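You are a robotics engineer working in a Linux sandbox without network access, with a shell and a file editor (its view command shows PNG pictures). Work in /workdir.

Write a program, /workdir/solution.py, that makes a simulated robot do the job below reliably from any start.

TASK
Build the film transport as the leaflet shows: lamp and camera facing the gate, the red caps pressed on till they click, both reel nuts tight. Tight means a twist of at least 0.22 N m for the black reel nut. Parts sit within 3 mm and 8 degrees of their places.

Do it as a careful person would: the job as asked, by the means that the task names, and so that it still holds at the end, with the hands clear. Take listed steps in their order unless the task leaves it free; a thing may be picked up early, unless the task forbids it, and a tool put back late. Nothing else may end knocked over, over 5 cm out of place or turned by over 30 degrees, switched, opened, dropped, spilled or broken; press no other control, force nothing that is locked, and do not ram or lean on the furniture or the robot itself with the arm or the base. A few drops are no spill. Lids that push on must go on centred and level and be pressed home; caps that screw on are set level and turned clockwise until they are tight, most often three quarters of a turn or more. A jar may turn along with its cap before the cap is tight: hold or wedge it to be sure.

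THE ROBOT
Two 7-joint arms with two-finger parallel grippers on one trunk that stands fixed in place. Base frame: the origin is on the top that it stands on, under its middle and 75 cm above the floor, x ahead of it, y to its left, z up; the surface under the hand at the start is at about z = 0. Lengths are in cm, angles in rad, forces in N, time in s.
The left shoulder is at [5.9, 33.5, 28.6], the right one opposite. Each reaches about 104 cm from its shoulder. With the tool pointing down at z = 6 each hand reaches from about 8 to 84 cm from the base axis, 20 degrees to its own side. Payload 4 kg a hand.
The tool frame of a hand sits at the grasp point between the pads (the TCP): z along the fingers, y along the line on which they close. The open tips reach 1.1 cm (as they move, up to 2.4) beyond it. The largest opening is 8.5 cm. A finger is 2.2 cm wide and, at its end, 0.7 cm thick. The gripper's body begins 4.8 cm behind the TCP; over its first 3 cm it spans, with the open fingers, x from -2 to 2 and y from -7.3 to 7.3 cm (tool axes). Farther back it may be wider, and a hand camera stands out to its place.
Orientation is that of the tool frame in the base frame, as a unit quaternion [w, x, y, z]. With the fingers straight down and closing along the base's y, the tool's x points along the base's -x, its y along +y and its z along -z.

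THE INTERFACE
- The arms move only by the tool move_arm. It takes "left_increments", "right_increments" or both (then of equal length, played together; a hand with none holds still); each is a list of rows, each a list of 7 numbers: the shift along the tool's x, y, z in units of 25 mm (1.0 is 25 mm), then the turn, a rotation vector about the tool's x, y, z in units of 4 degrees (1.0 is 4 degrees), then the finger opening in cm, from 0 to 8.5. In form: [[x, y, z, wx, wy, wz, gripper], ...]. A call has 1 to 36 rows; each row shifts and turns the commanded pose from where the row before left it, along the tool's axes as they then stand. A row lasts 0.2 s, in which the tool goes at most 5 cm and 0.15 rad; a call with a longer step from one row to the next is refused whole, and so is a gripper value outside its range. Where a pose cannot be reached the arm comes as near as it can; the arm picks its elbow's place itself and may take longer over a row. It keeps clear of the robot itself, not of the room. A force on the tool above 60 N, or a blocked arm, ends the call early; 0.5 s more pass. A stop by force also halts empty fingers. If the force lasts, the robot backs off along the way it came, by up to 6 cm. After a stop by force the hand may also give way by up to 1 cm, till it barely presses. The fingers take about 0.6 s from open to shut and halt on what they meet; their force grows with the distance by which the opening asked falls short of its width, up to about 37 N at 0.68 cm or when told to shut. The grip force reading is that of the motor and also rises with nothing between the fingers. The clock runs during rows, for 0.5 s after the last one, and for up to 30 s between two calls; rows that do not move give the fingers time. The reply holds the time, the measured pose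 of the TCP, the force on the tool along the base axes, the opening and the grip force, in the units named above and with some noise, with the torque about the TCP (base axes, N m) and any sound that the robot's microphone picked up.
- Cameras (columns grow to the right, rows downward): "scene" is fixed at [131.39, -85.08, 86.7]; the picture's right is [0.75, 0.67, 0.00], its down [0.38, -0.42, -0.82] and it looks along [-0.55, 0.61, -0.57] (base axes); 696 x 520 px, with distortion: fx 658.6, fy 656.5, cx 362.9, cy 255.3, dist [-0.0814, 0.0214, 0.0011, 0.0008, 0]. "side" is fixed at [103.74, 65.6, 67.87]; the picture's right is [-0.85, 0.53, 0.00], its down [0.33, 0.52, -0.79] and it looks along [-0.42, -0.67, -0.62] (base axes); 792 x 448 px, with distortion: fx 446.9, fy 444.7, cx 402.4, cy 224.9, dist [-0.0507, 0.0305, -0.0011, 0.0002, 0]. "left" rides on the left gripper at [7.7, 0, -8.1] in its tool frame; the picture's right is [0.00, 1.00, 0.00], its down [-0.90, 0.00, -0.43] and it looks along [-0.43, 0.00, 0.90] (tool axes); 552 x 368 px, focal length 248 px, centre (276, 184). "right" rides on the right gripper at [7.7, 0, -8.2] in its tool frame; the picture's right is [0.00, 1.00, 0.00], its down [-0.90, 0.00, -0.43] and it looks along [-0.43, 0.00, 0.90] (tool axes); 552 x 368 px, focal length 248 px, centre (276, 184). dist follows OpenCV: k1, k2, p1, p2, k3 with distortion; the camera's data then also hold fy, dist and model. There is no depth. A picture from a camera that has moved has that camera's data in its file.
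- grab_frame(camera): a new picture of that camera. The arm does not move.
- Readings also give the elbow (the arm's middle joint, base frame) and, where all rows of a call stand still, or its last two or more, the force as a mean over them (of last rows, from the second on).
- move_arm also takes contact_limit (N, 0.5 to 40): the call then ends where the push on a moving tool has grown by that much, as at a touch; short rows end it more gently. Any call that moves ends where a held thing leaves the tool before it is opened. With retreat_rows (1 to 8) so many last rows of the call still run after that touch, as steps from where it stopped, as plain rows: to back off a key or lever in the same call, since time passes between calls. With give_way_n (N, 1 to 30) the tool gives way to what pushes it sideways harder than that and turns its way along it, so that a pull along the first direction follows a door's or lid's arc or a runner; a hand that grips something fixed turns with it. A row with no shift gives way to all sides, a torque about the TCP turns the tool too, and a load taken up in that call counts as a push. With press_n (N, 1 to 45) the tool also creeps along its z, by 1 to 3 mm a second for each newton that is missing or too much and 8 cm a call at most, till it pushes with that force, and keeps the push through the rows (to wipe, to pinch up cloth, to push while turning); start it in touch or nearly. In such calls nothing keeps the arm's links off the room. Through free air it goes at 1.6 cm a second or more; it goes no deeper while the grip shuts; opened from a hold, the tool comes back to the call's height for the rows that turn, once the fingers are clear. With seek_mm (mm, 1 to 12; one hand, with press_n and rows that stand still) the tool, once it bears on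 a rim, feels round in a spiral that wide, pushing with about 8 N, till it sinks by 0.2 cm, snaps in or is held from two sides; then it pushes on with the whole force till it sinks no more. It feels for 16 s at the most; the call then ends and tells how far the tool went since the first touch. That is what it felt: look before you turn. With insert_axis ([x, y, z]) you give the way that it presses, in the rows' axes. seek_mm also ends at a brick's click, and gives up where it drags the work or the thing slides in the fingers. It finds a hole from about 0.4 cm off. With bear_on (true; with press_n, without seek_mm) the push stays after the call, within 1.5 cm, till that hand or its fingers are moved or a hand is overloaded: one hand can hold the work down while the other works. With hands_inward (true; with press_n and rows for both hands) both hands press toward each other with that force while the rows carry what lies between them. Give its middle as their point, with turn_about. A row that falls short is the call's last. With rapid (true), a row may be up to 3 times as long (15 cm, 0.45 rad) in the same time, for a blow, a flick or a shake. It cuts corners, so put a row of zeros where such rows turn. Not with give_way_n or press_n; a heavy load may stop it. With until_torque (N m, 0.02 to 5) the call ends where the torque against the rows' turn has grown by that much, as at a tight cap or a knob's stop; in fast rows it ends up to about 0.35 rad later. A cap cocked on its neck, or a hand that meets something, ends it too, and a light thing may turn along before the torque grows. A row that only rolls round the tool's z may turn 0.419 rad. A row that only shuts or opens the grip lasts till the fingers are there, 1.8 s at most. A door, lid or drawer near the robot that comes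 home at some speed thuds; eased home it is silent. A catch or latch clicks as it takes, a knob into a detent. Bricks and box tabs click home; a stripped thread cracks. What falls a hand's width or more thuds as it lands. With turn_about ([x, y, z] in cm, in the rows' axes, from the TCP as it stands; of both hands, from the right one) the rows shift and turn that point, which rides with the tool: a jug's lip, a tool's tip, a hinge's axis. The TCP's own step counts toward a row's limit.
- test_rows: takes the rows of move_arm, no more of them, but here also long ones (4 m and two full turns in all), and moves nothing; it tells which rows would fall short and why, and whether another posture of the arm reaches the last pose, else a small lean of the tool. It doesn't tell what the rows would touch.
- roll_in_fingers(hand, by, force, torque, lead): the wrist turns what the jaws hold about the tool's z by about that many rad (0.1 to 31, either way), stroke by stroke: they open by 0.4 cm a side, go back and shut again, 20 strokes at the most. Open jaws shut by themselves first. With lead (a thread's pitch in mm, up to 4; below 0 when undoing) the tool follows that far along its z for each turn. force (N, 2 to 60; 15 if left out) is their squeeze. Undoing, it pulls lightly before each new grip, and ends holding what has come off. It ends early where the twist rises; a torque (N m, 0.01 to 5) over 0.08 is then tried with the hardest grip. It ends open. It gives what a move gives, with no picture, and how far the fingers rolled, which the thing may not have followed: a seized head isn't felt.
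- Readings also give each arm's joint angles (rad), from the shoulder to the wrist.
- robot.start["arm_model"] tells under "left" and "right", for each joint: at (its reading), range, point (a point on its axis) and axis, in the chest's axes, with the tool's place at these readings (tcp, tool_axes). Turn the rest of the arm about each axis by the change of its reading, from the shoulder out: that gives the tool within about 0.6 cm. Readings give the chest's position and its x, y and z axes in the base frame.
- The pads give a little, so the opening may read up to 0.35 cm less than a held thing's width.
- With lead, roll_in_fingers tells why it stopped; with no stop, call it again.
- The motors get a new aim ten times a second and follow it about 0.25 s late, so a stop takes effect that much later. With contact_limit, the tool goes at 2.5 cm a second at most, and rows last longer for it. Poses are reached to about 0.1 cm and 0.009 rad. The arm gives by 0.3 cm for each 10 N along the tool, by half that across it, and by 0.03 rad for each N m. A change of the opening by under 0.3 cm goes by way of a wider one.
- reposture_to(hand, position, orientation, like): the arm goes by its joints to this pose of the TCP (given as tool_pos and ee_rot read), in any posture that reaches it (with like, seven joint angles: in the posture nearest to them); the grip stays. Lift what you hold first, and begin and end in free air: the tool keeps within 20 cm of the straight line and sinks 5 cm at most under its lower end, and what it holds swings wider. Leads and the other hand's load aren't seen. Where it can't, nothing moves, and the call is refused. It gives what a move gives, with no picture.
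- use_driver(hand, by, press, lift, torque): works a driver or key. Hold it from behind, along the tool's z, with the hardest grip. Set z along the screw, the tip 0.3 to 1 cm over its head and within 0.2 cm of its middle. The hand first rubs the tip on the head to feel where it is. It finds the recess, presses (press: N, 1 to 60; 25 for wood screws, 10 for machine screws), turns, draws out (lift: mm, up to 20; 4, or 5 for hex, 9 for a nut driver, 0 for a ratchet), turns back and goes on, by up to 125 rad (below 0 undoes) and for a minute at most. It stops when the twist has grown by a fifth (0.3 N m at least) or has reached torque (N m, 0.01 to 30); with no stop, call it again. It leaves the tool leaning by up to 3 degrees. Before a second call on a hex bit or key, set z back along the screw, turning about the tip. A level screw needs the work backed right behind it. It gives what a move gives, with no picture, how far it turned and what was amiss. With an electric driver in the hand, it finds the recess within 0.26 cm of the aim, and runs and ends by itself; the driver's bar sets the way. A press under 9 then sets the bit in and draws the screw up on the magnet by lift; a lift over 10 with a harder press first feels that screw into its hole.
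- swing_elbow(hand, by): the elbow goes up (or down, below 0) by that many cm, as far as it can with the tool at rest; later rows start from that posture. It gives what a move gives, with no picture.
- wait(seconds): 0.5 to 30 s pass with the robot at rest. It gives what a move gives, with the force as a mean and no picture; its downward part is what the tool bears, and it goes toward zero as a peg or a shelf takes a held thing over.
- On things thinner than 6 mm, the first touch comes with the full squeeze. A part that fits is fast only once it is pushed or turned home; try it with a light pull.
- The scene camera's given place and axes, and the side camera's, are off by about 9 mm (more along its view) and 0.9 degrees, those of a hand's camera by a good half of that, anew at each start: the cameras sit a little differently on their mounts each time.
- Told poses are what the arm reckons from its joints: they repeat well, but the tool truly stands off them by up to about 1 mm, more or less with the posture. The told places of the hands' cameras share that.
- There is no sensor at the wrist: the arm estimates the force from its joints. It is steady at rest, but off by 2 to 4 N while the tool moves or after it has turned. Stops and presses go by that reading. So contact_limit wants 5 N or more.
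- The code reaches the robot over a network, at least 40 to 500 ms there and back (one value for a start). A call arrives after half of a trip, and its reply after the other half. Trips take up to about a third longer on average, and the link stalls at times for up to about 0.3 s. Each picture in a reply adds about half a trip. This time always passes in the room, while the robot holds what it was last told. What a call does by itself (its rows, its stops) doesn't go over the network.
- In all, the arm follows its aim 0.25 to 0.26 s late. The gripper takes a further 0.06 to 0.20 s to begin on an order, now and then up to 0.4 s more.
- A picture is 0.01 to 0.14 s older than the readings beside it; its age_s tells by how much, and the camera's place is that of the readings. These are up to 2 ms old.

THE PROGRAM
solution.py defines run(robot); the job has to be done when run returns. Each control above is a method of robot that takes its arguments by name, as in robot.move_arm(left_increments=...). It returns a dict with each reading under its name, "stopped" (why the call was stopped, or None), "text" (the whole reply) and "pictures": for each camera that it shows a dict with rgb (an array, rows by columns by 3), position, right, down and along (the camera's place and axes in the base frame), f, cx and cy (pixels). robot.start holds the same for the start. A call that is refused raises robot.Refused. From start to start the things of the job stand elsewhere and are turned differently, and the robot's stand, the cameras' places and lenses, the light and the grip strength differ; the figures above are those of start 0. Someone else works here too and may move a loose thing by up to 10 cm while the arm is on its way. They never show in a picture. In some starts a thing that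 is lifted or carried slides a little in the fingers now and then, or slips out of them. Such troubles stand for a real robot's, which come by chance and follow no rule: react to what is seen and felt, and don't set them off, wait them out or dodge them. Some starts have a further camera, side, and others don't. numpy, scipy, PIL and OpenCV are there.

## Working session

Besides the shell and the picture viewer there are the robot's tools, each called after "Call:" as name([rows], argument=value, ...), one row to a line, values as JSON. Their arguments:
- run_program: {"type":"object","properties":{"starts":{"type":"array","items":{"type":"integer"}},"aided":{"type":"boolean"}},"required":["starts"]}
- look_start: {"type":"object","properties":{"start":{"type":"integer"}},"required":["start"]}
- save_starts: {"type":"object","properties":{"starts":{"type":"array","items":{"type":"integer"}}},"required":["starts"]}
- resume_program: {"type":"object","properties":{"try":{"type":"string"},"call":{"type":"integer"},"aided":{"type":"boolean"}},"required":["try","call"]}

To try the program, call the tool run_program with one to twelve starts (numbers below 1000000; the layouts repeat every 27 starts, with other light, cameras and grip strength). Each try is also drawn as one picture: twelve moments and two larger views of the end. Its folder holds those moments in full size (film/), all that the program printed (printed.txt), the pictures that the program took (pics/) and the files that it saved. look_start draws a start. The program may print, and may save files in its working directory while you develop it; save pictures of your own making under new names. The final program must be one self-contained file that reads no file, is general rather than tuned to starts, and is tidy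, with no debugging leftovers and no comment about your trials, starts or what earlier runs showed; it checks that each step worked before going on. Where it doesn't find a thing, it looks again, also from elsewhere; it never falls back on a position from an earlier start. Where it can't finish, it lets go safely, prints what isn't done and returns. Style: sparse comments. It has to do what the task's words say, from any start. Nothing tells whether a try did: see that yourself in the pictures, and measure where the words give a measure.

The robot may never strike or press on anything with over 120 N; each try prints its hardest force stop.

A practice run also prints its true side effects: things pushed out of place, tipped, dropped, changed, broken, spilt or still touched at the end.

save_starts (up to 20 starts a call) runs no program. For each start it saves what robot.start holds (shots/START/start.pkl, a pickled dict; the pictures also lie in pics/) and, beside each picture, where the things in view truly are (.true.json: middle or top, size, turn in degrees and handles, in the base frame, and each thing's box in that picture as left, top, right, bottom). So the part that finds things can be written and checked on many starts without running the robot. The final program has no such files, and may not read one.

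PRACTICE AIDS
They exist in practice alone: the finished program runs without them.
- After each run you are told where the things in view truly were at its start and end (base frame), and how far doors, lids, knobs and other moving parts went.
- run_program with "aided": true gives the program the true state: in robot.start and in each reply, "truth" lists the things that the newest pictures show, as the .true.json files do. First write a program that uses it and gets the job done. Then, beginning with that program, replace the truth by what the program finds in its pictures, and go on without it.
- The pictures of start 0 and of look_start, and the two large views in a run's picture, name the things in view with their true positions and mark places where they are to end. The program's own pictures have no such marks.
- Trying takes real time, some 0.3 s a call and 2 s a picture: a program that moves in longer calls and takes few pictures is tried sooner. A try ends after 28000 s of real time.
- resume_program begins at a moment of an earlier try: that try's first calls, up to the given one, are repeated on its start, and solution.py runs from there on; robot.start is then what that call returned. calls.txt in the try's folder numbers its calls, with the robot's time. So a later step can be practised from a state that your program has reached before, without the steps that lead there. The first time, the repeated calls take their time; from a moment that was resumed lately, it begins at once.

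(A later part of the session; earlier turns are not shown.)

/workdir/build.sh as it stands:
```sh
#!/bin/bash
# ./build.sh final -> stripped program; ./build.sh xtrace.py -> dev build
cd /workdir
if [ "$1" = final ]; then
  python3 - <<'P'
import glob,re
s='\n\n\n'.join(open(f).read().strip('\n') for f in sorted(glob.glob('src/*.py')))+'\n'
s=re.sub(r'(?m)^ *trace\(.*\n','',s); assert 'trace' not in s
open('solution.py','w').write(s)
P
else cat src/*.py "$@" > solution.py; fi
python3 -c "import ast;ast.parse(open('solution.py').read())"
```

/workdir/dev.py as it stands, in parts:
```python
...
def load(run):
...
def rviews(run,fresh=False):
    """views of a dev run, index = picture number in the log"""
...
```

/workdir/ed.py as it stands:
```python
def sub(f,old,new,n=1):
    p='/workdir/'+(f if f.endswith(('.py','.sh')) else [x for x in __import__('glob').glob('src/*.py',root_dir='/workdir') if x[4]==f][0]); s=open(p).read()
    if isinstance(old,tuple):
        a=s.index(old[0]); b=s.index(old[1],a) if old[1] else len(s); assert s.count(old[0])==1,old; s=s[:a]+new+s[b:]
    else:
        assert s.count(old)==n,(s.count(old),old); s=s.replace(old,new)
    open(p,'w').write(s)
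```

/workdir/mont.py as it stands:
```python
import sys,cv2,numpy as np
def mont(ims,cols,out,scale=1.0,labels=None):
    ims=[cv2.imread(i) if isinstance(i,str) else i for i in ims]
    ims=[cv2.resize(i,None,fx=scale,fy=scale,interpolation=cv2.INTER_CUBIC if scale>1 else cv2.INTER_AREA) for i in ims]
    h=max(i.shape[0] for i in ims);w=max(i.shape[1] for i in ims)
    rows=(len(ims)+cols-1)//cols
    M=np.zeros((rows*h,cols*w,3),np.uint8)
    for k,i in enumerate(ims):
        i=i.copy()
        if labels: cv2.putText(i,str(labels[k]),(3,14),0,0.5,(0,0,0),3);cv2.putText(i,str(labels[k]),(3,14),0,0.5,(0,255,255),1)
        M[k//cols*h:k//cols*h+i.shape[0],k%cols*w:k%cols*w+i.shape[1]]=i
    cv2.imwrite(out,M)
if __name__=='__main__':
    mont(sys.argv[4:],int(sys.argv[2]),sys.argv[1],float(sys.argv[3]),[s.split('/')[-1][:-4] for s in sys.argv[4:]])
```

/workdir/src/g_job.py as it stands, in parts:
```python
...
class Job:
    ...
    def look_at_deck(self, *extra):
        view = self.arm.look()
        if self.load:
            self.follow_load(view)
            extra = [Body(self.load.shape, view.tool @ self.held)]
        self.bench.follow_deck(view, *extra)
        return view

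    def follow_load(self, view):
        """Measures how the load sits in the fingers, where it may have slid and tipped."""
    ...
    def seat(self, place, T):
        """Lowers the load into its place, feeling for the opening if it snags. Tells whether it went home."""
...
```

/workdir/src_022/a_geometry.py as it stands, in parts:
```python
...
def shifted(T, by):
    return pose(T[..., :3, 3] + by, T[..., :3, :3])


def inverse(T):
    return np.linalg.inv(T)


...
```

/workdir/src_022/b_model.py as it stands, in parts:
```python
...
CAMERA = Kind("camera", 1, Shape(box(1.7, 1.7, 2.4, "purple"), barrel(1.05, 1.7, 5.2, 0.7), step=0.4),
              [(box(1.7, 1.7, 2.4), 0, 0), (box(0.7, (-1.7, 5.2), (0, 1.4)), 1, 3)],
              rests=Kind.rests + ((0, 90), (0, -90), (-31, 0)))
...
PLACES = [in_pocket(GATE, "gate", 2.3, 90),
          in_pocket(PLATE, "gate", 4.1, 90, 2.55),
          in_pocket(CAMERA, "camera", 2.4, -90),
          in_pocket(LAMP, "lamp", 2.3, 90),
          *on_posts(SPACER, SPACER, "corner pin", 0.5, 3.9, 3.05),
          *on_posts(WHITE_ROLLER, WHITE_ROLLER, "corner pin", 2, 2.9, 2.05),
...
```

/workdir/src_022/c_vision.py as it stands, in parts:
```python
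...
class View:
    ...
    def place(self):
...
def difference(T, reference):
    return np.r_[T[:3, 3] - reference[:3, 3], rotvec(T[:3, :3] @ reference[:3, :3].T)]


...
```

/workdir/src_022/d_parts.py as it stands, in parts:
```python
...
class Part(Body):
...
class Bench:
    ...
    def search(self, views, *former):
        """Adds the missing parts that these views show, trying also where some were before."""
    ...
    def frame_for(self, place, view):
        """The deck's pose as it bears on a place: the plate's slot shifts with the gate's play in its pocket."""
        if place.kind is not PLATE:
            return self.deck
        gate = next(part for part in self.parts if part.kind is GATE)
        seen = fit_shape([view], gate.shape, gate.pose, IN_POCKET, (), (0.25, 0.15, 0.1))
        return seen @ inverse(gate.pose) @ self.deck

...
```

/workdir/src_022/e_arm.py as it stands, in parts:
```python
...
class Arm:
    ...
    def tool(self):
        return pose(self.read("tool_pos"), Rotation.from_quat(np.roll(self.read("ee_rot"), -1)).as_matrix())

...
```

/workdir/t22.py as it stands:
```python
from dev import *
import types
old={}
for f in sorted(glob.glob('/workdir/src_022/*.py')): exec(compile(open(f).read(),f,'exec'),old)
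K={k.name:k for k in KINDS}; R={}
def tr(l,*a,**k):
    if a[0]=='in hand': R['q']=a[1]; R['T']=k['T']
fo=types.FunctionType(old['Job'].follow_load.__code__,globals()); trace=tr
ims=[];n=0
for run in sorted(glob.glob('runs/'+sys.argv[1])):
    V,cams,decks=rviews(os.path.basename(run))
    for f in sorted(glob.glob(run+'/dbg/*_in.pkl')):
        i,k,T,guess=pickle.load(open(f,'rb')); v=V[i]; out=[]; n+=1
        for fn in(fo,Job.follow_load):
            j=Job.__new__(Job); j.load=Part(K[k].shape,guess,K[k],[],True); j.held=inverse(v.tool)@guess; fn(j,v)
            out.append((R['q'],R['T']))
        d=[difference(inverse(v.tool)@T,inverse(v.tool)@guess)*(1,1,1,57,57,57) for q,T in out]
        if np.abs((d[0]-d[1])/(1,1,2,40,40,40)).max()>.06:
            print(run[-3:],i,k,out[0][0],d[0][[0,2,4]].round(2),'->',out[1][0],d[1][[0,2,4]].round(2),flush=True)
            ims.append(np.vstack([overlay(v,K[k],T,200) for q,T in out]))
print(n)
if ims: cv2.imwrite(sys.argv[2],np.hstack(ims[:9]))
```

View /workdir/v/a.png

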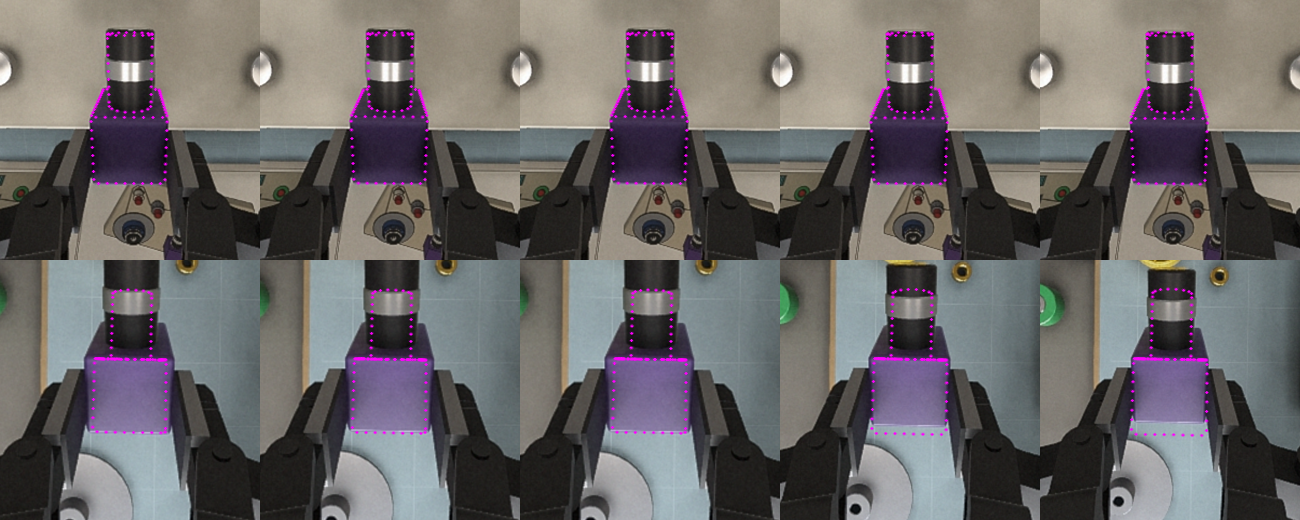

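```bash
cd /workdir && sed -i 's/; trace=tr$/; trace=tr; Job.follow_load.__globals__["trace"]=tr/' t22.py && (time python3 t22.py '022_*' v/a.png) 2>&1 & (cd /workdir; sleep 1; python3 t22.py '01[5789]_*' v/b.png > /tmp/b.txt 2>&1); wait; cat /tmp/b.txt
```

```text
355 33 camera [ 0.28  0.3  -0.66  0.33] [ -0.23   0.11 -17.07] -> [ 0.28  0.3  -0.66  0.33  0.23  0.28  0.27  0.45  0.42  0.27] [-0.48  2.41  0.55]
355 35 camera [ 0.42 -0.57  0.31  0.3 ] [-0.09 -0.    0.02] -> [ 0.42 -0.57  0.31  0.3   0.25  0.17  0.21  0.31  0.45  0.36] [-0.35  2.17 10.03]
356 74 red cap [ 0.32 -0.55 -0.54 -0.55] [0.02 0.   0.01] -> [ 0.32 -0.55 -0.54 -0.55  0.06  0.34  0.34  0.06  0.09 -0.5 ] [-0.53  0.99 -0.96]
361 88 red cap [ 0.37 -0.6  -0.6  -0.62] [0.03 0.   0.  ] -> [ 0.37 -0.6  -0.6  -0.62  0.37 -0.42 -0.42  0.05  0.05 -0.55] [-0.57  1.03 -1.45]
263

real	0m25.613s
user	0m25.065s
sys	0m0.161s
216 72 red cap [ 0.36 -0.5  -0.52 -0.51] [0.04 0.   0.  ] -> [ 0.36 -0.5  -0.52 -0.51  0.37 -0.38 -0.38  0.06  0.06  0.18] [-0.53  1.02 -1.46]
231 38 camera [ 0.31 -0.74 -0.71  0.16] [ 0.06 -0.01 -0.02] -> [ 0.31 -0.74 -0.71  0.16  0.05  0.34  0.4   0.28  0.33  0.26] [ 0.55  1.42 15.18]
241 51 brass spacer [0.32 0.46 0.46 0.47] [-0.31 -0.05  3.36] -> [ 0.32  0.46  0.46  0.47  0.15  0.63  0.63  0.23  0.34 -0.68] [-0.88  0.68 -1.04]
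241 85 red cap [ 0.38 -0.51  0.39  0.39] [-0.26 -0.02 -2.31] -> [ 0.38 -0.51  0.39  0.39  0.47  0.47  0.47 -0.57  0.26 -0.58] [-0.92  0.83 -2.22]
274 29 pressure plate [0.23 0.25 0.25 0.23] [-0.14  0.01  7.23] -> [0.23 0.25 0.25 0.23 0.19 0.26 0.09 0.11 0.17 0.18] [-0.89  0.91  1.72]
274 73 red cap [ 0.47 -0.51 -0.51 -0.51] [-0.04 -0.    0.03] -> [ 0.47 -0.51 -0.51 -0.51  0.34 -0.56  0.34  0.5  -0.51  0.4 ] [-1.01  1.64  4.22]
293 74 red cap [0.21 0.28 0.31 0.32] [-0.33  0.   -2.  ] -> [ 0.21  0.28  0.31  0.32  0.01  0.34  0.34  0.02 -0.    0.02] [-0.87  0.78  1.39]
294 90 red cap [ 0.25 -0.6   0.29  0.28] [-0.33 -0.05 -1.77] -> [ 0.25 -0.6   0.29  0.28 -0.    0.38  0.35 -0.01 -0.01 -0.73] [-0.88  0.76  5.62]
294 100 red cap [ 0.4  -0.45 -0.45 -0.47] [-0.11 -0.01  0.01] -> [ 0.4  -0.45 -0.45 -0.47  0.41 -0.49 -0.49 -0.67 -0.69 -0.67] [-0.93  0.85  3.96]
305 75 red cap [ 0.49 -0.46 -0.57 -0.46] [ 0.    0.   -0.01] -> [ 0.49 -0.46 -0.57 -0.46 -0.49 -0.52 -0.52 -0.56  0.51  0.18] [-1.43  1.59  0.01]
312 38 camera [ 0.31 -0.66 -0.7  -0.66] [ 0.   -0.    0.02] -> [ 0.31 -0.66 -0.7  -0.66  0.31  0.22  0.28  0.29  0.33  0.32] [ 0.37  2.02 23.51]
312 83 red cap [ 0.36 -0.58 -0.56  0.15] [-0.05 -0.    0.  ] -> [ 0.36 -0.58 -0.56  0.15 -0.51 -0.43 -0.48 -0.    0.43 -0.67] [-1.37  1.52  7.2 ]
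340 43 lamp house [ 0.59 -0.4  -0.34  0.45] [-0.    0.   -0.16] -> [ 0.59 -0.4  -0.34  0.45 -0.49 -0.46 -0.51 -0.73 -0.54  0.66] [ -2.15   1.54 -18.32]
1039
```

```bash
cd /workdir && cp src_022/g_job.py src/g_job.py && cat > st6.py <<'P'
from dev import *
import re
E={p.name:p.entry for p in PLACES}; n=0
for f in sorted(glob.glob('runs/01[4-9]_*/out.txt')+glob.glob('runs/02[2-9]_*/out.txt')):
    L=[l.rstrip() for l in open(f)]; k=None
    for i,l in enumerate(L):
        if '=====' in l: k=l.split('===== ')[1].strip()
        m=re.search(r'lowered (\S+)',l)
        if m:
            n+=1
            if float(m[1])>E[k]+.3:
                print(f.split('/')[1],k,E[k],m[1])
                for x in [x for x in L[i+1:i+14] if re.search('lowered|felt|pressed|in hand|SETB|fitted',x)][:4]: print('     ',x[:170])
print(n)
P
python3 st6.py
```

```text
Traceback (most recent call last):
  File "/workdir/st6.py", line 11, in <module>
    if float(m[1])>E[k]+.3:
                   ~^^^
KeyError: 'brass spacer on the left'
```

```bash
cd /workdir && sed -i 's/>E\[k\]+.3/>E.get(k,9)+.3/' st6.py && python3 st6.py
```

```text
015_start221 pressure plate 2.55 2.85
      [167|7m|p29] felt [0.38 0.07 0.21]
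      [170|7m|p30] fitted? 0.53 0.16 0.94
      [184|8m|p31] SETBACK the left arm stopped: stopped in row 2 (left hand): the held thing left the tool; the commanded pose is now the measured one
      [220|9m|p36] in hand [ 0.72 -0.23 -0.29 -0.49] [([-0.06, 0. , 0. , -0. , 0.05, -0. ]), ([-0.08, -0. , 0.07, -0. , 1.06, -0.06])]
019_start325 film gate 1.0 1.99
      [163|6m|p26] felt [-0.08 -0.12 2.01]
      [166|6m|p26] SETBACK the right arm stopped: stopped in row 1 (right hand): the held thing left the tool; the commanded pose is now the measured one
      [234|8m|p34] in hand [ 0.43 -0.6 0.24 -0.6 ] [([-0.01, 0.03, 0. , -0. , 0.12, 0.21]), ([ 0.24, 0. , 0.05, -0. , -23.54, 0.07])]
022_start355 camera 1.0 2.15
      [208|9m|p32] felt [-0.25 -0.05 2.18]
      [212|9m|p33] in hand [ 0.28 0.3 -0.66 0.33] [([-0.01, 0.02, 0. , -0.01, -0.05, 0.08]), ([ -0.23, -0. , 0.11, 0.01, -17.07, -0.11])]
      [215|9m|p33] lowered 2.7 [-0.08 0.02] [0. 0.]
      [232|10m|p33] felt [-0.23 0.31 2.66]
022_start355 camera 1.0 2.7
      [232|10m|p33] felt [-0.23 0.31 2.66]
      [236|10m|p34] in hand [ 0.51 -0.52 -0.52 0.4 ] [([-0.05, 0.01, -0. , -0. , -0.01, 0.21]), ([-0.03, 0. , 0.3 , 0.01, 5.64, 0.04])]
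      [240|10m|p34] lowered 2.68 [-0.05 -0.04] [0. 0.]
      [257|11m|p34] felt [-0.79 0.2 2.51]
022_start355 camera 1.0 2.68
      [257|11m|p34] felt [-0.79 0.2 2.51]
      [257|11m|p34] SETBACK the camera does not go home
      [262|11m|p35] in hand [ 0.42 -0.57 0.31 0.3 ] [([-0.09, -0. , -0. , -0. , 0.02, 0.04]), ([-0.28, -0.01, -0.15, -0.01, -5.28, 0.15])]
      [304|13m|p39] SETBACK the left arm stopped: stopped in row 9 (left hand): the held thing left the tool; the commanded pose is now the measured one
1632
```

```bash
cd /workdir && python3 - <<'P'
from ed import sub
sub('g','''            frame = bench.frame_for(place, self.look_at_deck())
            if seat(place, frame @ goal @ inverse(self.held)) or arm.empty:
                break
''','''            T = bench.frame_for(place, self.look_at_deck()) @ goal @ inverse(self.held)
            if seat(place, T) or arm.empty:
                break
            early = arm.tool[2, 3] - T[2, 3] - place.entry
            if 0.5 < early < 2:  # the load has slid towards the fingertips
                self.held = shifted(self.held, -early * arm.tool[2, :3])
''')
P
cat > t23.py <<'P'
from dev import *
V,cams,decks=rviews('022_start355')
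_,_,T0,g0=pickle.load(open('runs/022_start355/dbg/032_in.pkl','rb')); held=inverse(V[32].tool)@T0
v=V[33]; j=Job.__new__(Job); j.load=Part(CAMERA.shape,T0,CAMERA,[],True); j.held=shifted(held,-1.18*v.tool[2,:3]); print(difference(v.tool@j.held,v.tool@held))
Job.follow_load.__globals__["DEBUG"]=1; j.follow_load(v); print(difference(v.tool@j.held,v.tool@held))
P
python3 t23.py; sed -n '150,360p' src/d_parts.py
```

```text
[ 0.   -0.   -1.18  0.    0.    0.  ]
in hand [ 0.37 -0.61 -0.54 -0.58] [array([-0.043,  0.019,  0.002, -0.004, -0.074, -0.014]), array([-0.18 , -0.019,  0.229,  0.007, -6.964, -0.198])]
held
[ 0.    -0.    -1.18  -0.     0.001  0.   ]
        return [part for part in self.parts if not part.place and part.kind in (kinds or KINDS)]

    def at(self, place):
        return next((part for part in self.parts if part.place is place), None)

    def forget(self, part):
        self.parts.remove(part)
        self.gone.append(part)

    def move_deck(self, deck):
        for part in self.parts:
            if part.place:
                part.pose = deck @ inverse(self.deck) @ part.pose
        self.deck = deck

    def level(self, points):
        local = moved(inverse(self.origin), points * (1, 1, 0) + 0.5 * Z)
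        return np.select([DECK.distance(local) < 0, MAT.distance(local) < 0], [DECK_TOP, MAT_TOP], 0.0)

    def supports(self, kind, point):
        """The levels on which a part near a point may rest, each with the tilt that it would have there."""
        ways = rot(np.outer(np.arange(16) * np.pi / 8, Z)) @ self.origin[:3, 0]
        levels = self.level(point + ways * (kind.shape.size + 1))
        found = [(level, np.eye(3)) for level in set(levels)]
        if self.level(point) == DECK_TOP:
            found += [(DECK_TOP + height, np.eye(3)) for height in (-1, 1, 2, 3, 4)]
        falling = levels < np.roll(levels, 8)
        downhill, off_corner = list(ways[::4][falling[::4]]), unit(ways[falling].sum(0))
        if falling.any() and all(angle(way, off_corner) > 0.3 for way in downhill):
            downhill.append(off_corner)
        for way, tilt in itertools.product(downhill, rad((11, 24, 37, 50))):
            found.append((self.level(point + way * (kind.shape.size + 1)), rot(np.cross(Z, way) * tilt)))
        return found

    def settle(self, kind, T):
        """The pose flat on a level that T is close to, if there is one."""
        for likeness, rest in itertools.product(kind.likenesses, rest_turns(kind)):
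            up = likeness[:3, :3] @ rest[2]
            if kind.round:
                up = np.r_[unit(T[2, :2]) * np.linalg.norm(up[:2]), up[2]]
            tilt = swing(T[:3, :3] @ up, Z)
            for level in (0, MAT_TOP, DECK_TOP):
                flat = standing(kind, T[:2, 3], rot(tilt) @ T[:3, :3], level)
                if np.linalg.norm(tilt) < 0.04 + 0.16 / kind.shape.size and abs(flat[2, 3] - T[2, 3]) < 0.28:
                    return flat

    def refine(self, kind, T, views, bodies):
        T = fit_shape(views, kind.shape, T, LOOSE, bodies)
        flat = self.settle(kind, T)
        T = fit_shape(views, kind.shape, *((T, LOOSE) if flat is None else (flat, RESTING)), bodies, (0.2, 0.15))
        return Part(kind.shape, T, kind, views, flat is not None)

    def likely_poses(self, kind, point, views):
        """Rough poses near a point: the best of all, and the best for each way that the part can lie."""
        poses, ways = [], []
        for (level, tilt), (way, rest) in itertools.product(self.supports(kind, point), enumerate(rest_turns(kind))):
            yaws = [0] if kind.round and abs(rest[2, 2]) > 0.99 else rad(np.arange(0, 360, 15))
            for yaw in yaws:
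                T = standing(kind, point[:2], tilt @ rot(Z * yaw) @ rest, level)
                poses.append(shifted(T, -turned(T, kind.shape.solids[0].centre) * (1, 1, 0)))
                ways.append(way)
        shifts = np.array(list(itertools.product(covering(1.5, 0.3), covering(1.5, 0.3), [0])))
        poses, ranking = best_shifts(views, kind.shape, np.array(poses), shifts)
        leaders = [ranking[np.array(ways)[ranking] == way][:4 if way == 0 else 2] for way in set(ways)]
        return poses[np.union1d(ranking[:4 if kind.round else 10], np.concatenate(leaders))]

    def locate(self, kind, point, views, bodies):
        """The likeliest part of this kind near a point, and the evidence for it."""
        worth = [share_shown(view, kind, point, bodies[:2]) ** 3 * view.scale(point) * unit(view.eye - point)[2]
                 for view in views]
        views = [views[i] for i in np.argsort(worth)[::-1][:4] if worth[i] > 0.2 * max(worth)]
        if not views:
            return None
        ground = self.ground()

        def examine(T):
            part = self.refine(kind, T, views, bodies)
            return part, Evidence(views, kind.shape, part.pose, bodies)

        def merit(found):
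            sunk = -ground.distance(moved(found[0].pose, kind.shape.skin)).min()
            return found[1].weight - 6 * ramp(sunk, 0.15, 0.4)

        best = max(map(examine, self.likely_poses(kind, point, views[:3])), key=merit)
        return max(best, examine(best[0].pose), key=merit)

    def missing(self, kind):
        return kind.count - sum(part.kind is kind for part in self.parts)

    def cues(self, views, kinds):
        """A grid over the table, and for each kind a map of where the pictures hint at it."""
        grid = np.stack(np.meshgrid(np.arange(22, 86, 0.25), np.arange(-66, 62, 0.25), [0], indexing="ij"), -1)[:, :, 0]
        local = moved(inverse(self.origin), grid) - Z
        on_table = (TABLE.distance(local) < 0.5) & (LABEL.distance(local) > 0)
        grid[..., 2] = self.level(grid) + 1.3
        total, cues = np.zeros(on_table.shape), {kind: np.zeros(on_table.shape) for kind in kinds}
        for view in views:
            shown = on_table & view.shows(grid) & (unit(view.eye - grid)[..., 2] > 0.5)
            shown[shown] = view.shows(grid[shown], self.fixtures()[:2])
            weight = unit(view.eye - grid[shown])[:, 2] ** 8
            colours, field = view.colours(grid[shown]), sample(blur(edge_field(view), 5), view.project(grid[shown]))
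            curved = 4 * (field[:, 2] - np.linalg.norm(field[:, :2], axis=1))
            total[shown] += weight
            for kind in kinds:
                cues[kind][shown] += weight * (tint(colours, kind.colour) if kind.colour in STRIKING else curved)
        return grid, {kind: cue / (total + 1e-6) for kind, cue in cues.items()}

    def search(self, views, *former):
        """Adds the missing parts that these views show, trying also where some were before."""
        grid, cues = self.cues(views, [kind for kind in KINDS if self.missing(kind)])
        for kind, cue in cues.items():
            for body in self.bodies()[1:]:
                hinted = cue > 0.05
                cue[hinted] *= np.all([body.distance(grid[hinted] + z * Z) > 0.35 for z in (-1.1, 0, 1.5)], 0)
            cue = blur(cue, min(0.6 * kind.width, 2))
            found = [self.locate(kind, moved(part.pose, kind.shape.solids[0].centre), views, self.bodies())
                     for part in former if part.kind is kind]
            for _ in range(self.missing(kind) + (2 if kind.colour in HUES else 7)):
                if cue.max() < 0.12:
                    break
                point = grid[np.unravel_index(cue.argmax(), cue.shape)]
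                cue[np.linalg.norm((grid - point)[..., :2], axis=-1) < 0.8 * kind.width] = 0
                found.append(self.locate(kind, point, views, self.bodies()))
                trace(2, "try", kind.name, point, found[-1] and (found[-1][0].position, round(found[-1][1].quality, 2), round(found[-1][1].colour, 2)))
            for part, evidence in sorted(filter(None, found), key=lambda f: -f[1].quality):
                if not (self.missing(kind) and evidence.quality > 0.2 and self.plausible(part)):
                    continue
                if evidence.quality < self.least_quality[kind]:
                    self.suspects[part] = evidence.quality
                else:
                    self.parts.append(part)
                    trace(1, "found", kind.name, part.position, round(np.degrees(part.tilt)), round(evidence.quality, 2), part=part, evidence=evidence)

    def pop_suspect(self, kind):
        """Takes the likeliest suspect for a kind off the list, with the others at that spot."""
        suspects = [part for part in self.suspects if part.kind is kind and self.plausible(part)]
        best = max(suspects, key=self.suspects.get, default=None)
        for part in suspects:
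            if np.linalg.norm(part.position - best.position) < 4:
                del self.suspects[part]
        return best

    def plausible(self, part):
        skin = moved(part.pose, part.shape.skin * 0.7)
        deck, leaflet, *_ = self.fixtures()
        solid = [Body(deck.shape, shifted(deck.pose, -Z)), leaflet] + self.parts
        if any((body.distance(skin) < 0).mean() > 0.1 + 0.1 * (body.shape is PLATTER.shape) for body in solid):
            return False
        for other in self.parts:
            apart = [view.apart(part.position, other.position) for view in part.views]
            if other.kind is part.kind and np.median(apart) < 0.4 * part.kind.width:
                return False
        if part.kind in TWINS and self.missing(TWINS[part.kind]):
            return (Evidence(part.views, WHITE_ROLLER.shape, part.pose).colour > 0.33) == (part.kind is WHITE_ROLLER)
        return True

    def follow(self, view, point):
        """Checks the loose parts near a point against a new view, and forgets those that have gone."""
        for part in self.loose():
            others = self.bodies(part)
            if np.linalg.norm(part.position - point) > 16 or share_shown(view, part.kind, part.position, others) < 0.8:
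                continue
            stiffness = RESTING if part.resting else springs((0.5, 0.5, 0.02), (0.01, 0.01, 0.03))
            T = fit_shape([view], part.shape, part.pose, stiffness, others)
            evidence = Evidence([view], part.shape, T, others)
            trace(2, "follow", part.kind.name, T[:3, 3] - part.position, round(evidence.quality, 2), round(evidence.colour, 2))
            if not (evidence.present or part.confirmed):
                self.forget(part)
                trace(1, "lost", part.kind.name, part.position, round(evidence.quality, 2), round(evidence.colour, 2))
            elif evidence.quality > 0.3 and np.linalg.norm(part.position - point) < 7:
                part.pose = T

    def frame_for(self, place, view):
        """The deck's pose as it bears on a place: the plate's slot shifts with the gate's play in its pocket."""
        if place.kind is not PLATE:
            return self.deck
        gate = next(part for part in self.parts if part.kind is GATE)
        seen = fit_shape([view], gate.shape, gate.pose, IN_POCKET, (), (0.25, 0.15, 0.1))
        return seen @ inverse(gate.pose) @ self.deck

    def follow_deck(self, view, *others):
        """Finds the deck anew by its marks and the parts on it, for it may slide."""
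        bodies = self.bodies()[2:] + list(others)
        fitted = [part for part in self.parts if part.place]
        for guess, coarse in ((self.deck, [0.45]), (None, [1.2, 0.9, 0.6, 0.4])):
            deck = guess = spot_deck(view) if guess is None else guess
            scale = min(view.scale(deck[:3, 3] + DECK_TOP * Z), 20)
            for reach in np.maximum(np.r_[coarse, 0.3, 0.2, 0.15, 0.1] * scale, 2):
                slide = deck @ inverse(self.deck)
                points, uv, normals, weights = deck_matches(view, deck, reach, bodies)
                points = moved(deck, points)
                offsets = np.sum((uv - view.project(points)) * normals, 1)
                found = [(points, view.pull(points, normals), offsets, weights)]
                for part in fitted:
                    blockers = in_the_way(self.bodies(part) + list(others), view, part.shape, part.pose)
                    *match, weights = edge_matches(view, part.shape, slide @ part.pose, reach, blockers)
                    found.append((*match, 0.3 * weights))
                points, pulls, offsets, weights = (np.concatenate(a) for a in zip(*found))
                deck = aligned(deck, points, pulls, offsets, weights, reach / 3, SLIDING, guess)
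            agreeing = (weights > 0.1) & (np.abs(offsets) < 1)
            trace(1, "deck", difference(deck, self.deck)[[0, 1, 5]] * (1, 1, 57), len(agreeing), round(agreeing.mean(), 2))
            if agreeing.sum() > max(20, 0.4 * len(agreeing)):
                self.move_deck(deck)
                break
```

```bash
cd /workdir && cp src_022/g_job.py src/g_job.py; sed -n '1,30p' src/a_geometry.py; cat src/f_plan.py; sed -n '200,260p' src/c_vision.py
```

```text
"""Builds the film transport: finds the parts with the hand cameras and fits them in the leaflet's order.

Lengths are in cm. Poses are 4 x 4 matrices.
"""
import itertools
import re
from dataclasses import dataclass
from functools import lru_cache

import cv2
import numpy as np
from scipy.optimize import least_squares
from scipy.spatial.transform import Rotation

X, Y, Z = np.eye(3)
rad = np.radians


# ---------------------------------------------------------------- geometry

def unit(v):
    return v / (np.linalg.norm(v, axis=-1, keepdims=True) + 1e-12)


def rot(vector):
    return Rotation.from_rotvec(vector).as_matrix()


def rotvec(matrix):
    return Rotation.from_matrix(matrix).as_rotvec()
# ---------------------------------------------------------------- choosing a grasp

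TRAVEL_HEIGHT = 10.5


@lru_cache(None)
def fingers(opening, wider=0.0):
    return Shape(*finger_solids(opening, wider), step=0.6)


def spins(step=15):
    return pose(rotation=rot(np.outer(rad(np.arange(0, 360, step)), Z)))


def likenesses(kind, T):
    """The poses that look the same as T."""
    if kind.round:
        T = T @ pose(rotation=rot(Z * np.arctan2(T[2, 1], T[2, 0] + 0.02))) @ spins()
    return np.reshape([T @ likeness for likeness in kind.likenesses], (-1, 4, 4))


@lru_cache(None)
def grasps(kind):
    """Tool poses in a part's frame, with the width held and a cost that grows as the hold gets slighter."""
    found = []
    for face, axis, cost in kind.holds:
        closing, width, half = np.eye(3)[axis], 2 * face.half[axis], face.half[2 if axis < 2 else 0]
        tip, hand = tip_reach(width), fingers(width + 0.5)
        grid = [spaced(h, h / 4 + 1e-3) for h in face.half * (1 - closing)]
        spots = face.centre + np.array(list(itertools.product(*grid)))
        anchors, asides = ([0], [-0.9, -0.45, 0, 0.45, 0.9]) if half < 1.5 else ([1.1 - half, 0, half - 1.1], [0])
        depths = np.linspace(-0.3, min(half, 1.3), 9 if kind.round else 5)
        approaches = [X] if axis == 2 else rot(np.outer(rad(np.arange(-180, 180, 7.5)), closing)) @ -Z
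        for z, way in itertools.product(approaches, [1] if kind.round else [1, -1]):
            axes = np.c_[np.cross(way * closing, z), way * closing, z]
            G = pose([face.centre + anchor * Z + axes @ (aside, 0, depth - tip)
                      for anchor, aside, depth in itertools.product(anchors, asides, depths)], axes)
            local = moved(inverse(G), spots)
            inside = np.minimum(1.1 - np.abs(local[..., 0]), tip - local[..., 2])
            share = ramp(inside, 0, 0.4).mean(1) * max(1, half / 1.3) * max(1, face.half[int(axis != 1)] / 0.9)
            free = hand.distance(moved(inverse(G), kind.shape.skin[::2])).min(1) > 0.1
            off_centre = np.abs(local[..., 0].mean(1)) * (1 if half < 1.5 else 0.4)
            costs = cost + 2.5 * np.maximum(1 - share, 0) + np.interp(off_centre, (0, 0.45, 0.9), (0, 0.4, 3))
            found += [(T, width, c) for T, c in zip(G[free & (share > 0.25)], costs[free & (share > 0.25)])]
    return [np.array(column) for column in zip(*found)]


def leaflet_gap(bench, arm, T):
    leaflet, (elbow, wrist) = bench.fixtures()[1], arm.joints(T, np.c_[[-0.45, 0, 0.45]])
    links = np.r_[np.linspace(arm.shoulder, elbow, 15), np.linspace(elbow, wrist, 12)]
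    hand = moved(T, np.r_[HAND_BODY.skin, fingers(OPEN).skin])
    return min(leaflet.distance(links).min() - 5, leaflet.distance(hand).min())


class Clutter:
    """What a hand has to keep clear of."""

    def __init__(self, bench, *but):
        self.bench, self.ground = bench, bench.ground(0.15)
        self.points = np.concatenate([moved(body.pose, body.shape.skin) for body in bench.bodies(*but)])

    def crowding(self, arm, T, width, spares=(2.0, 0.9, 0.5)):
        """A cost for gripping or letting go at a pose, and the opening to come and go with."""
        points = moved(inverse(T), self.points[np.linalg.norm(self.points - T[:3, 3], axis=1) < 17])
        body = min(HAND_BODY.distance(points).min(initial=9), self.ground.distance(moved(T, HAND_BODY.skin)).min(),
                   leaflet_gap(self.bench, arm, T) - 0.7)
        if body < 0.5:
            return np.inf, OPEN
        points = points[(np.abs(points[:, 1]) < 9) & (np.abs(points[:, 0]) < 7)]
        points = np.concatenate([points - rise * T[2, :3] for rise in (0, 1.2, 3)])
        choices = []
        for extra, spare in enumerate(spares):
            hand = fingers(width, min(spare, OPEN - width))
            gap, ground = hand.distance(points).min(initial=9), self.ground.distance(moved(T, hand.skin)).min()
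            cost = 0.8 * extra ** 2 + 2 * ramp(gap, 0.7, 0.1) ** 2 + ramp(body, 2, 0.5)
            cost += np.interp(ground, (0, 0.1, 0.25), (5, 1, 0))
            choices.append((cost if gap > 0.12 and ground > 0 else np.inf, min(width + spare, OPEN)))
            if cost < 0.8 * (extra + 1) ** 2:
                break
        return min(choices)


@dataclass
class Transfer:
    """One arm's way to take a part and set it down at `goal`."""
    arm: Arm
    part: Part
    cost: float
    grasp: np.ndarray
    width: float
    likeness: np.ndarray
    goal: np.ndarray
    openings: list


def plan_transfer(arm, part, goals, clutter, reaches, goal_costs=0.0, most_lean=1.0, variety=0.0, limit=np.inf):
    """The cheapest transfer to any of the goal poses, or None. Only promising grasps get the costly checks."""
    G, widths, costs = grasps(part.kind)
    ends, tables, openings = (likenesses(part.kind, part.pose), goals), [], ({}, {})
    for poses, extra, lean in zip(ends, (0.0, goal_costs), (1.0, most_lean)):
        table = np.full((len(poses), len(G)), np.inf)
        i, g = np.nonzero((poses[:, 2, :3] @ G[:, :3, 2].T < -np.cos(lean)) & np.isfinite(costs))
        T = poses[i] @ G[g]
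        corners = [np.c_[np.full(len(g), x), y * (widths[g] / 2 + 0.75), tip_reach(widths[g])]
                   for x in (-1.1, 1.1) for y in (-1, 1)]
        aground = clutter.ground.distance(moved(T, np.stack(corners, 1))).min(1) < 0
        table[i, g] = np.where(aground, np.inf, arm.strain(T) + arm.misgivings(T))
        tables.append(table + (extra + np.random.uniform(0, variety, len(poses)))[:, None])
        costs = np.where(np.isfinite(table.min(0)), costs, np.inf)
    for _ in range(2500):
        totals = costs + tables[0].min(0) + tables[1].min(0)
        g = totals.argmin()
        if not totals[g] < limit:
            return None
        picks = [table[:, g].argmin() for table in tables]
        for i, poses, table, opening in zip(picks, ends, tables, openings):
            if (i, g) not in opening:
                cost, opening[i, g] = clutter.crowding(arm, poses[i] @ G[g], widths[g])
                table[i, g] += cost
                break
        else:
            short = [end for end in (0, 1) if not reaches(arm, ends[end][picks[end]] @ G[g])]
            if not short:
                return Transfer(arm, part, totals[g], G[g], widths[g], inverse(part.pose) @ ends[0][picks[0]],
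                                goals[picks[1]], [opening[i, g] for i, opening in zip(picks, openings)])
            for end in short:
                failed = ends[end][picks[end]] @ G[g]
                alike = np.einsum("sab,gbc,ac->sg", ends[end][:, :3, :3], G[:, :3, :3], failed[:3, :3], optimize=True)
                tables[end][alike > 1 + 2 * np.cos(rad(12))] = np.inf


def best_transfer(arms, part, goals, clutter, limit=np.inf, **limits):
    best = None
    for arm in sorted(arms, key=lambda arm: -arm.side * part.position[1]):
        best = plan_transfer(arm, part, goals, clutter, limit=best.cost - 0.3 if best else limit, **limits) or best
    return best


def free_spots(bench, part, near):
    """Roomy spots on the mat close to a point, with their costs."""
    spots = moved(bench.deck, box((-9, 14), 29, (MAT_TOP + 0.5, MAT_TOP + 0.5)).skin(2.0))
    room = np.min([body.distance(spots) for body in bench.bodies(part)], 0) - part.shape.size
    costs = np.linalg.norm(spots - near, axis=1) / 12 + 2 * ramp(room, 5, 1) + 20 * np.maximum(1 - room, 0)
    found = []
    for _ in range(5):
        found.append((spots[costs.argmin()], costs.min()))
        costs[np.linalg.norm(spots - found[-1][0], axis=1) < 6] = np.inf
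    return found


def awkwardness(arms, clutter, T):
    """A cost for coming at a lying part from its top end, as it takes to stand it up."""
    way = unit(-T[:3, 2] * (1, 1, 0))
    hands = [(arm, hand_pose(T[:3, 3] + 2.5 * (Z - way), np.arctan2(way[1], way[0]) + flip, np.cross(way, Z) * rad(50)))
             for arm in arms for flip in (0, np.pi)]
    costs = [arm.strain(H) + clutter.crowding(arm, H, 3.0)[0] for arm, H in hands if arm.strain(H) < 7]
    return min(costs, default=np.inf)


def staging_point(bench, part):
    """A point beside the deck that the arm on a part's side reaches from all round."""
    middle = bench.deck[1, 3]
    return np.array([min(part.position[0], 54), middle + 26 * np.sign(part.position[1] - middle), 0])


def plan_set_down(arms, bench, part, rests, **limits):
    """A transfer to a free spot on the mat. A small or flat part may have to be let go just above it."""
    clutter, goals, costs = Clutter(bench, part), [], []
    heights = {0: 0, 0.35: 0.7, 0.7: 1.4} if part.shape.size < 1.8 else {0: 0, 0.6: 4} if part.kind is PLATE else {0: 0}
    spots = free_spots(bench, part, staging_point(bench, part))
    for (spot, cost), rest, spin in itertools.product(spots, rests, spins(20)):
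        goal = likenesses(part.kind, standing(part.kind, spot[:2], spin[:3, :3] @ rest, MAT_TOP))
        if abs(rest[2, 2]) < 0.5:
            cost += awkwardness(arms, clutter, goal[0])
        for T, height in itertools.product(goal[::12 if part.kind.round else 1], heights):
            if np.isfinite(cost):
                goals.append(shifted(T, height * Z))
                costs.append(cost + heights[height])
    if goals:
        return best_transfer(arms, part, np.array(goals), clutter, goal_costs=np.array(costs), **limits)


def plan_step(arms, bench, part, place, fair_cost, **limits):
    """The next transfer, if there is one, and whether it fits the part.

    Where that is too hard, it stands the part up, lays it handily, or clears it or a neighbour away.
    """
    upright, *others = rest_turns(part.kind)
    stages = [[upright], [rest for rest in others if abs(rest[2, 2]) < 0.5]][part.kind is PLATE:]
    for limit in (fair_cost, np.inf):
        transfer = best_transfer(arms, part, likenesses(part.kind, bench.deck @ place.pose), Clutter(bench, part),
                                 limit, most_lean=1.0 if part.kind is PLATE else 0.6, **limits)
        if transfer:
            return transfer, True
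        for rests in stages:
            transfer = plan_set_down(arms, bench, part, rests, limit=limit, **limits)
            if transfer:
                return transfer, False
    gaps = {other: other.distance(moved(part.pose, 0.9 * part.shape.skin)).min() for other in bench.loose()}
    for other in sorted(gaps, key=gaps.get):
        if not transfer and other.kind.holds and gaps[other] < 3:
            transfer = plan_set_down(arms, bench, other, rest_turns(other.kind)[other.kind is PLATE:], **limits)
    return transfer, False


def plan_nudge(arms, bench, part, variety):
    """An arm, a pose for its shut fingers and the shift with which they push a part into the open, or None."""
    clutter, skin, hand = Clutter(bench, part), moved(part.pose, part.shape.skin), fingers(0.0)
    bodies, best, least = bench.bodies(part), None, np.inf
    centre = np.r_[moved(part.pose, part.shape.solids[0].centre)[:2], skin[:, 2].min()]
    for yaw in rad(np.arange(0, 360, 15)):
        across, way, _ = rot(Z * yaw).T
        gaps = [min(body.distance(skin + 0.3 * Z + length * way).min() for body in bodies) for length in range(6)]
        for arm, lean, aside in itertools.product(arms, (0, 0.3), (0, -0.7, 0.7)):
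            outward = rot(Z * arm.bearing(part.pose)) @ -Y
            tip = hand_pose(centre + aside * across + (0.25 + lean) * Z, yaw, lean * outward)
            starts = shifted(tip @ pose(-tip_reach(0) * Z), np.outer(np.arange(0, 8, 0.15), -way))
            start = starts[np.argmax(hand.distance(moved(inverse(starts), skin)).min(1) > 0.25)]
            for length, T in itertools.product((2, 3, 5), start @ spins(180)):
                beyond = part.position + (length + 0.6 * part.shape.size) * way
                falls = TABLE.distance(moved(inverse(bench.origin), beyond) * (1, 1, 0)) > 0
                blocked = min(gaps[:length + 1]) < min(gaps[0], 0.2) - 0.05
                if falls or blocked or bench.level(beyond) != bench.level(centre):
                    continue
                cost = 6 * ramp(gaps[length], 3, 0) + np.linalg.norm(beyond - staging_point(bench, part)) / 2
                cost += length / 4 + abs(aside) + arm.strain(T) + arm.misgivings(T) + np.random.uniform(0, variety)
                for shift in range(length + 1):
                    if cost < least:
                        cost += clutter.crowding(arm, shifted(T, shift * way), 0.0, (0.0,))[0] / 2
                if cost < least:
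                    best, least = (arm, T, (length + 0.25) * way), cost
    return best


    found = []
    for (points, tangents), strength in ((PATH_MARKS, view.line_strength), (RIM_MARKS, view.edge_strength)):
        shown = view.shows(moved(deck, points), blockers)
        uv, normals = view.across(moved(deck, points[shown]), turned(deck, tangents[shown]))
        offsets, weights = nearest_peaks(strength, uv, normals, reach)
        found.append((points[shown], uv + offsets[:, None] * normals, normals, weights))
    return [np.concatenate(a) for a in zip(*found)]


def fit_deck(view, guess, stiffness, reaches, blockers=()):
    """The deck's pose as one view has it, and how many of its marks agree."""
    deck = guess
    for reach in reaches:
        points, uv, normals, weights = deck_matches(view, deck, reach, blockers)
        points = moved(deck, points)
        offsets = np.sum((uv - view.project(points)) * normals, 1)
        deck = aligned(deck, points, view.pull(points, normals), offsets, weights, reach / 4, stiffness, guess)
    return deck, np.sum(weights * (np.abs(offsets) < 0.7))


class Camera:
    """A hand camera: its told mount, the correction to that, and its colour balance."""

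    def __init__(self, mount):
        self.mount, self.correction, self.gains = mount, np.eye(4), np.ones(3, np.float32)
        self.close_errors = []

    def calibrate(self, views):
        """Solves for the correction from several views of the deck. Returns the deck's pose, or None."""
        seen = []
        for view in views:
            deck, agreeing = fit_deck(view, spot_deck(view), springs(1, (0.01, 0.01, 0.03)), (12, 9, 6, 4, 3, 2, 2))
            if agreeing > 70:
                seen.append((view, deck, deck_matches(view, deck, 1.5)))
        if len(seen) < len(views) - 1:
            return None
        start = seen[0][1]
        guess = pose(start[:3, 3] * (1, 1, 0), rot(Z * rotvec(start[:3, :3])[2]))

        def unpack(x):
            return nudged(np.eye(4), x[:6]), nudged(guess, np.r_[x[6:8], 0, 0, 0, x[8]]), x[9:].reshape(-1, 6)

        def misfit(x):
            correction, deck, slack = unpack(x)
            rows = [x[:3] / 0.6, x[3:6] / 0.012, slack[:, :3].ravel() / 0.03, slack[:, 3:].ravel() / 0.001]
            for (view, _, (points, uv, normals, weights)), s in zip(seen, slack):
                view.pose = nudged(view.told @ correction, s)
                rows.append(np.arcsinh(weights * np.sum((uv - view.project(moved(deck, points))) * normals, 1) / 0.4))
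            return np.concatenate(rows)

        self.correction, deck, _ = unpack(least_squares(misfit, np.zeros(9 + 6 * len(seen)), x_scale="jac").x)
        for view in views:
            view.place()
        bare = moved(deck, box((-3, 1), 6, (DECK_TOP, DECK_TOP)).skin(0.5))
        colour = np.median(np.concatenate([sample(v.rgb, v.project(bare))[v.shows(bare)] for v, _, _ in seen]), 0)
        self.gains = np.float32(DECK_COLOUR / colour * colour.mean() / DECK_COLOUR.mean())
        return deck
```

```bash
cd /workdir && python3 - <<'P'
from ed import sub
sub('g','ATTEMPTS = 16\n','ATTEMPTS = 16\nTROUBLES = (Setback, ValueError, IndexError)  # the last two arise where a picture leaves nothing to reckon with\n')
sub('g','            except Setback:\n','            except TROUBLES:\n')
sub('g','        except Setback as setback:\n','        except TROUBLES as setback:\n')
P
./build.sh final && python3 lint.py; wc solution.py; grep -n "#" solution.py | cut -c1-150; grep -n "open(\|truth\|pickle\|print(" solution.py; md5sum solution.py
```

```text
unused var line_strength _normals
unused globals set()
unused attrs set()
 1859 10722 89985 solution.py
19:# ---------------------------------------------------------------- geometry
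225:# ---------------------------------------------------------------- the kit and the gripper
226:# The deck's frame lies on the table under the deck's middle, with x pointing away from the leaflet.
369:# ---------------------------------------------------------------- pictures
529:# ---------------------------------------------------------------- the deck, and the cameras' true places
627:# ---------------------------------------------------------------- finding the parts
976:# ---------------------------------------------------------------- the arms
1185:# ---------------------------------------------------------------- choosing a grasp
1419:# ---------------------------------------------------------------- the job
1423:FAR_DECK = pose((57, 0, 0))  # serves only to give the leaflet a wide berth until the deck has been seen
1427:TROUBLES = (Setback, ValueError, IndexError)  # the last two arise where a picture leaves nothing to reckon with
1439:    # ---- getting about
1486:    # ---- looking
1611:    # ---- handling
1806:    # ---- the whole
1855:        print("Not done:", ", ".join(place.name for place in open_places))
1857:            print("Last setback:", job.setbacks[-1])
1859:        print(f"Not done: taking the {job.arm.name} hand clear")
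eb7b35db4036803d1677a7deb6e797df  solution.py
```

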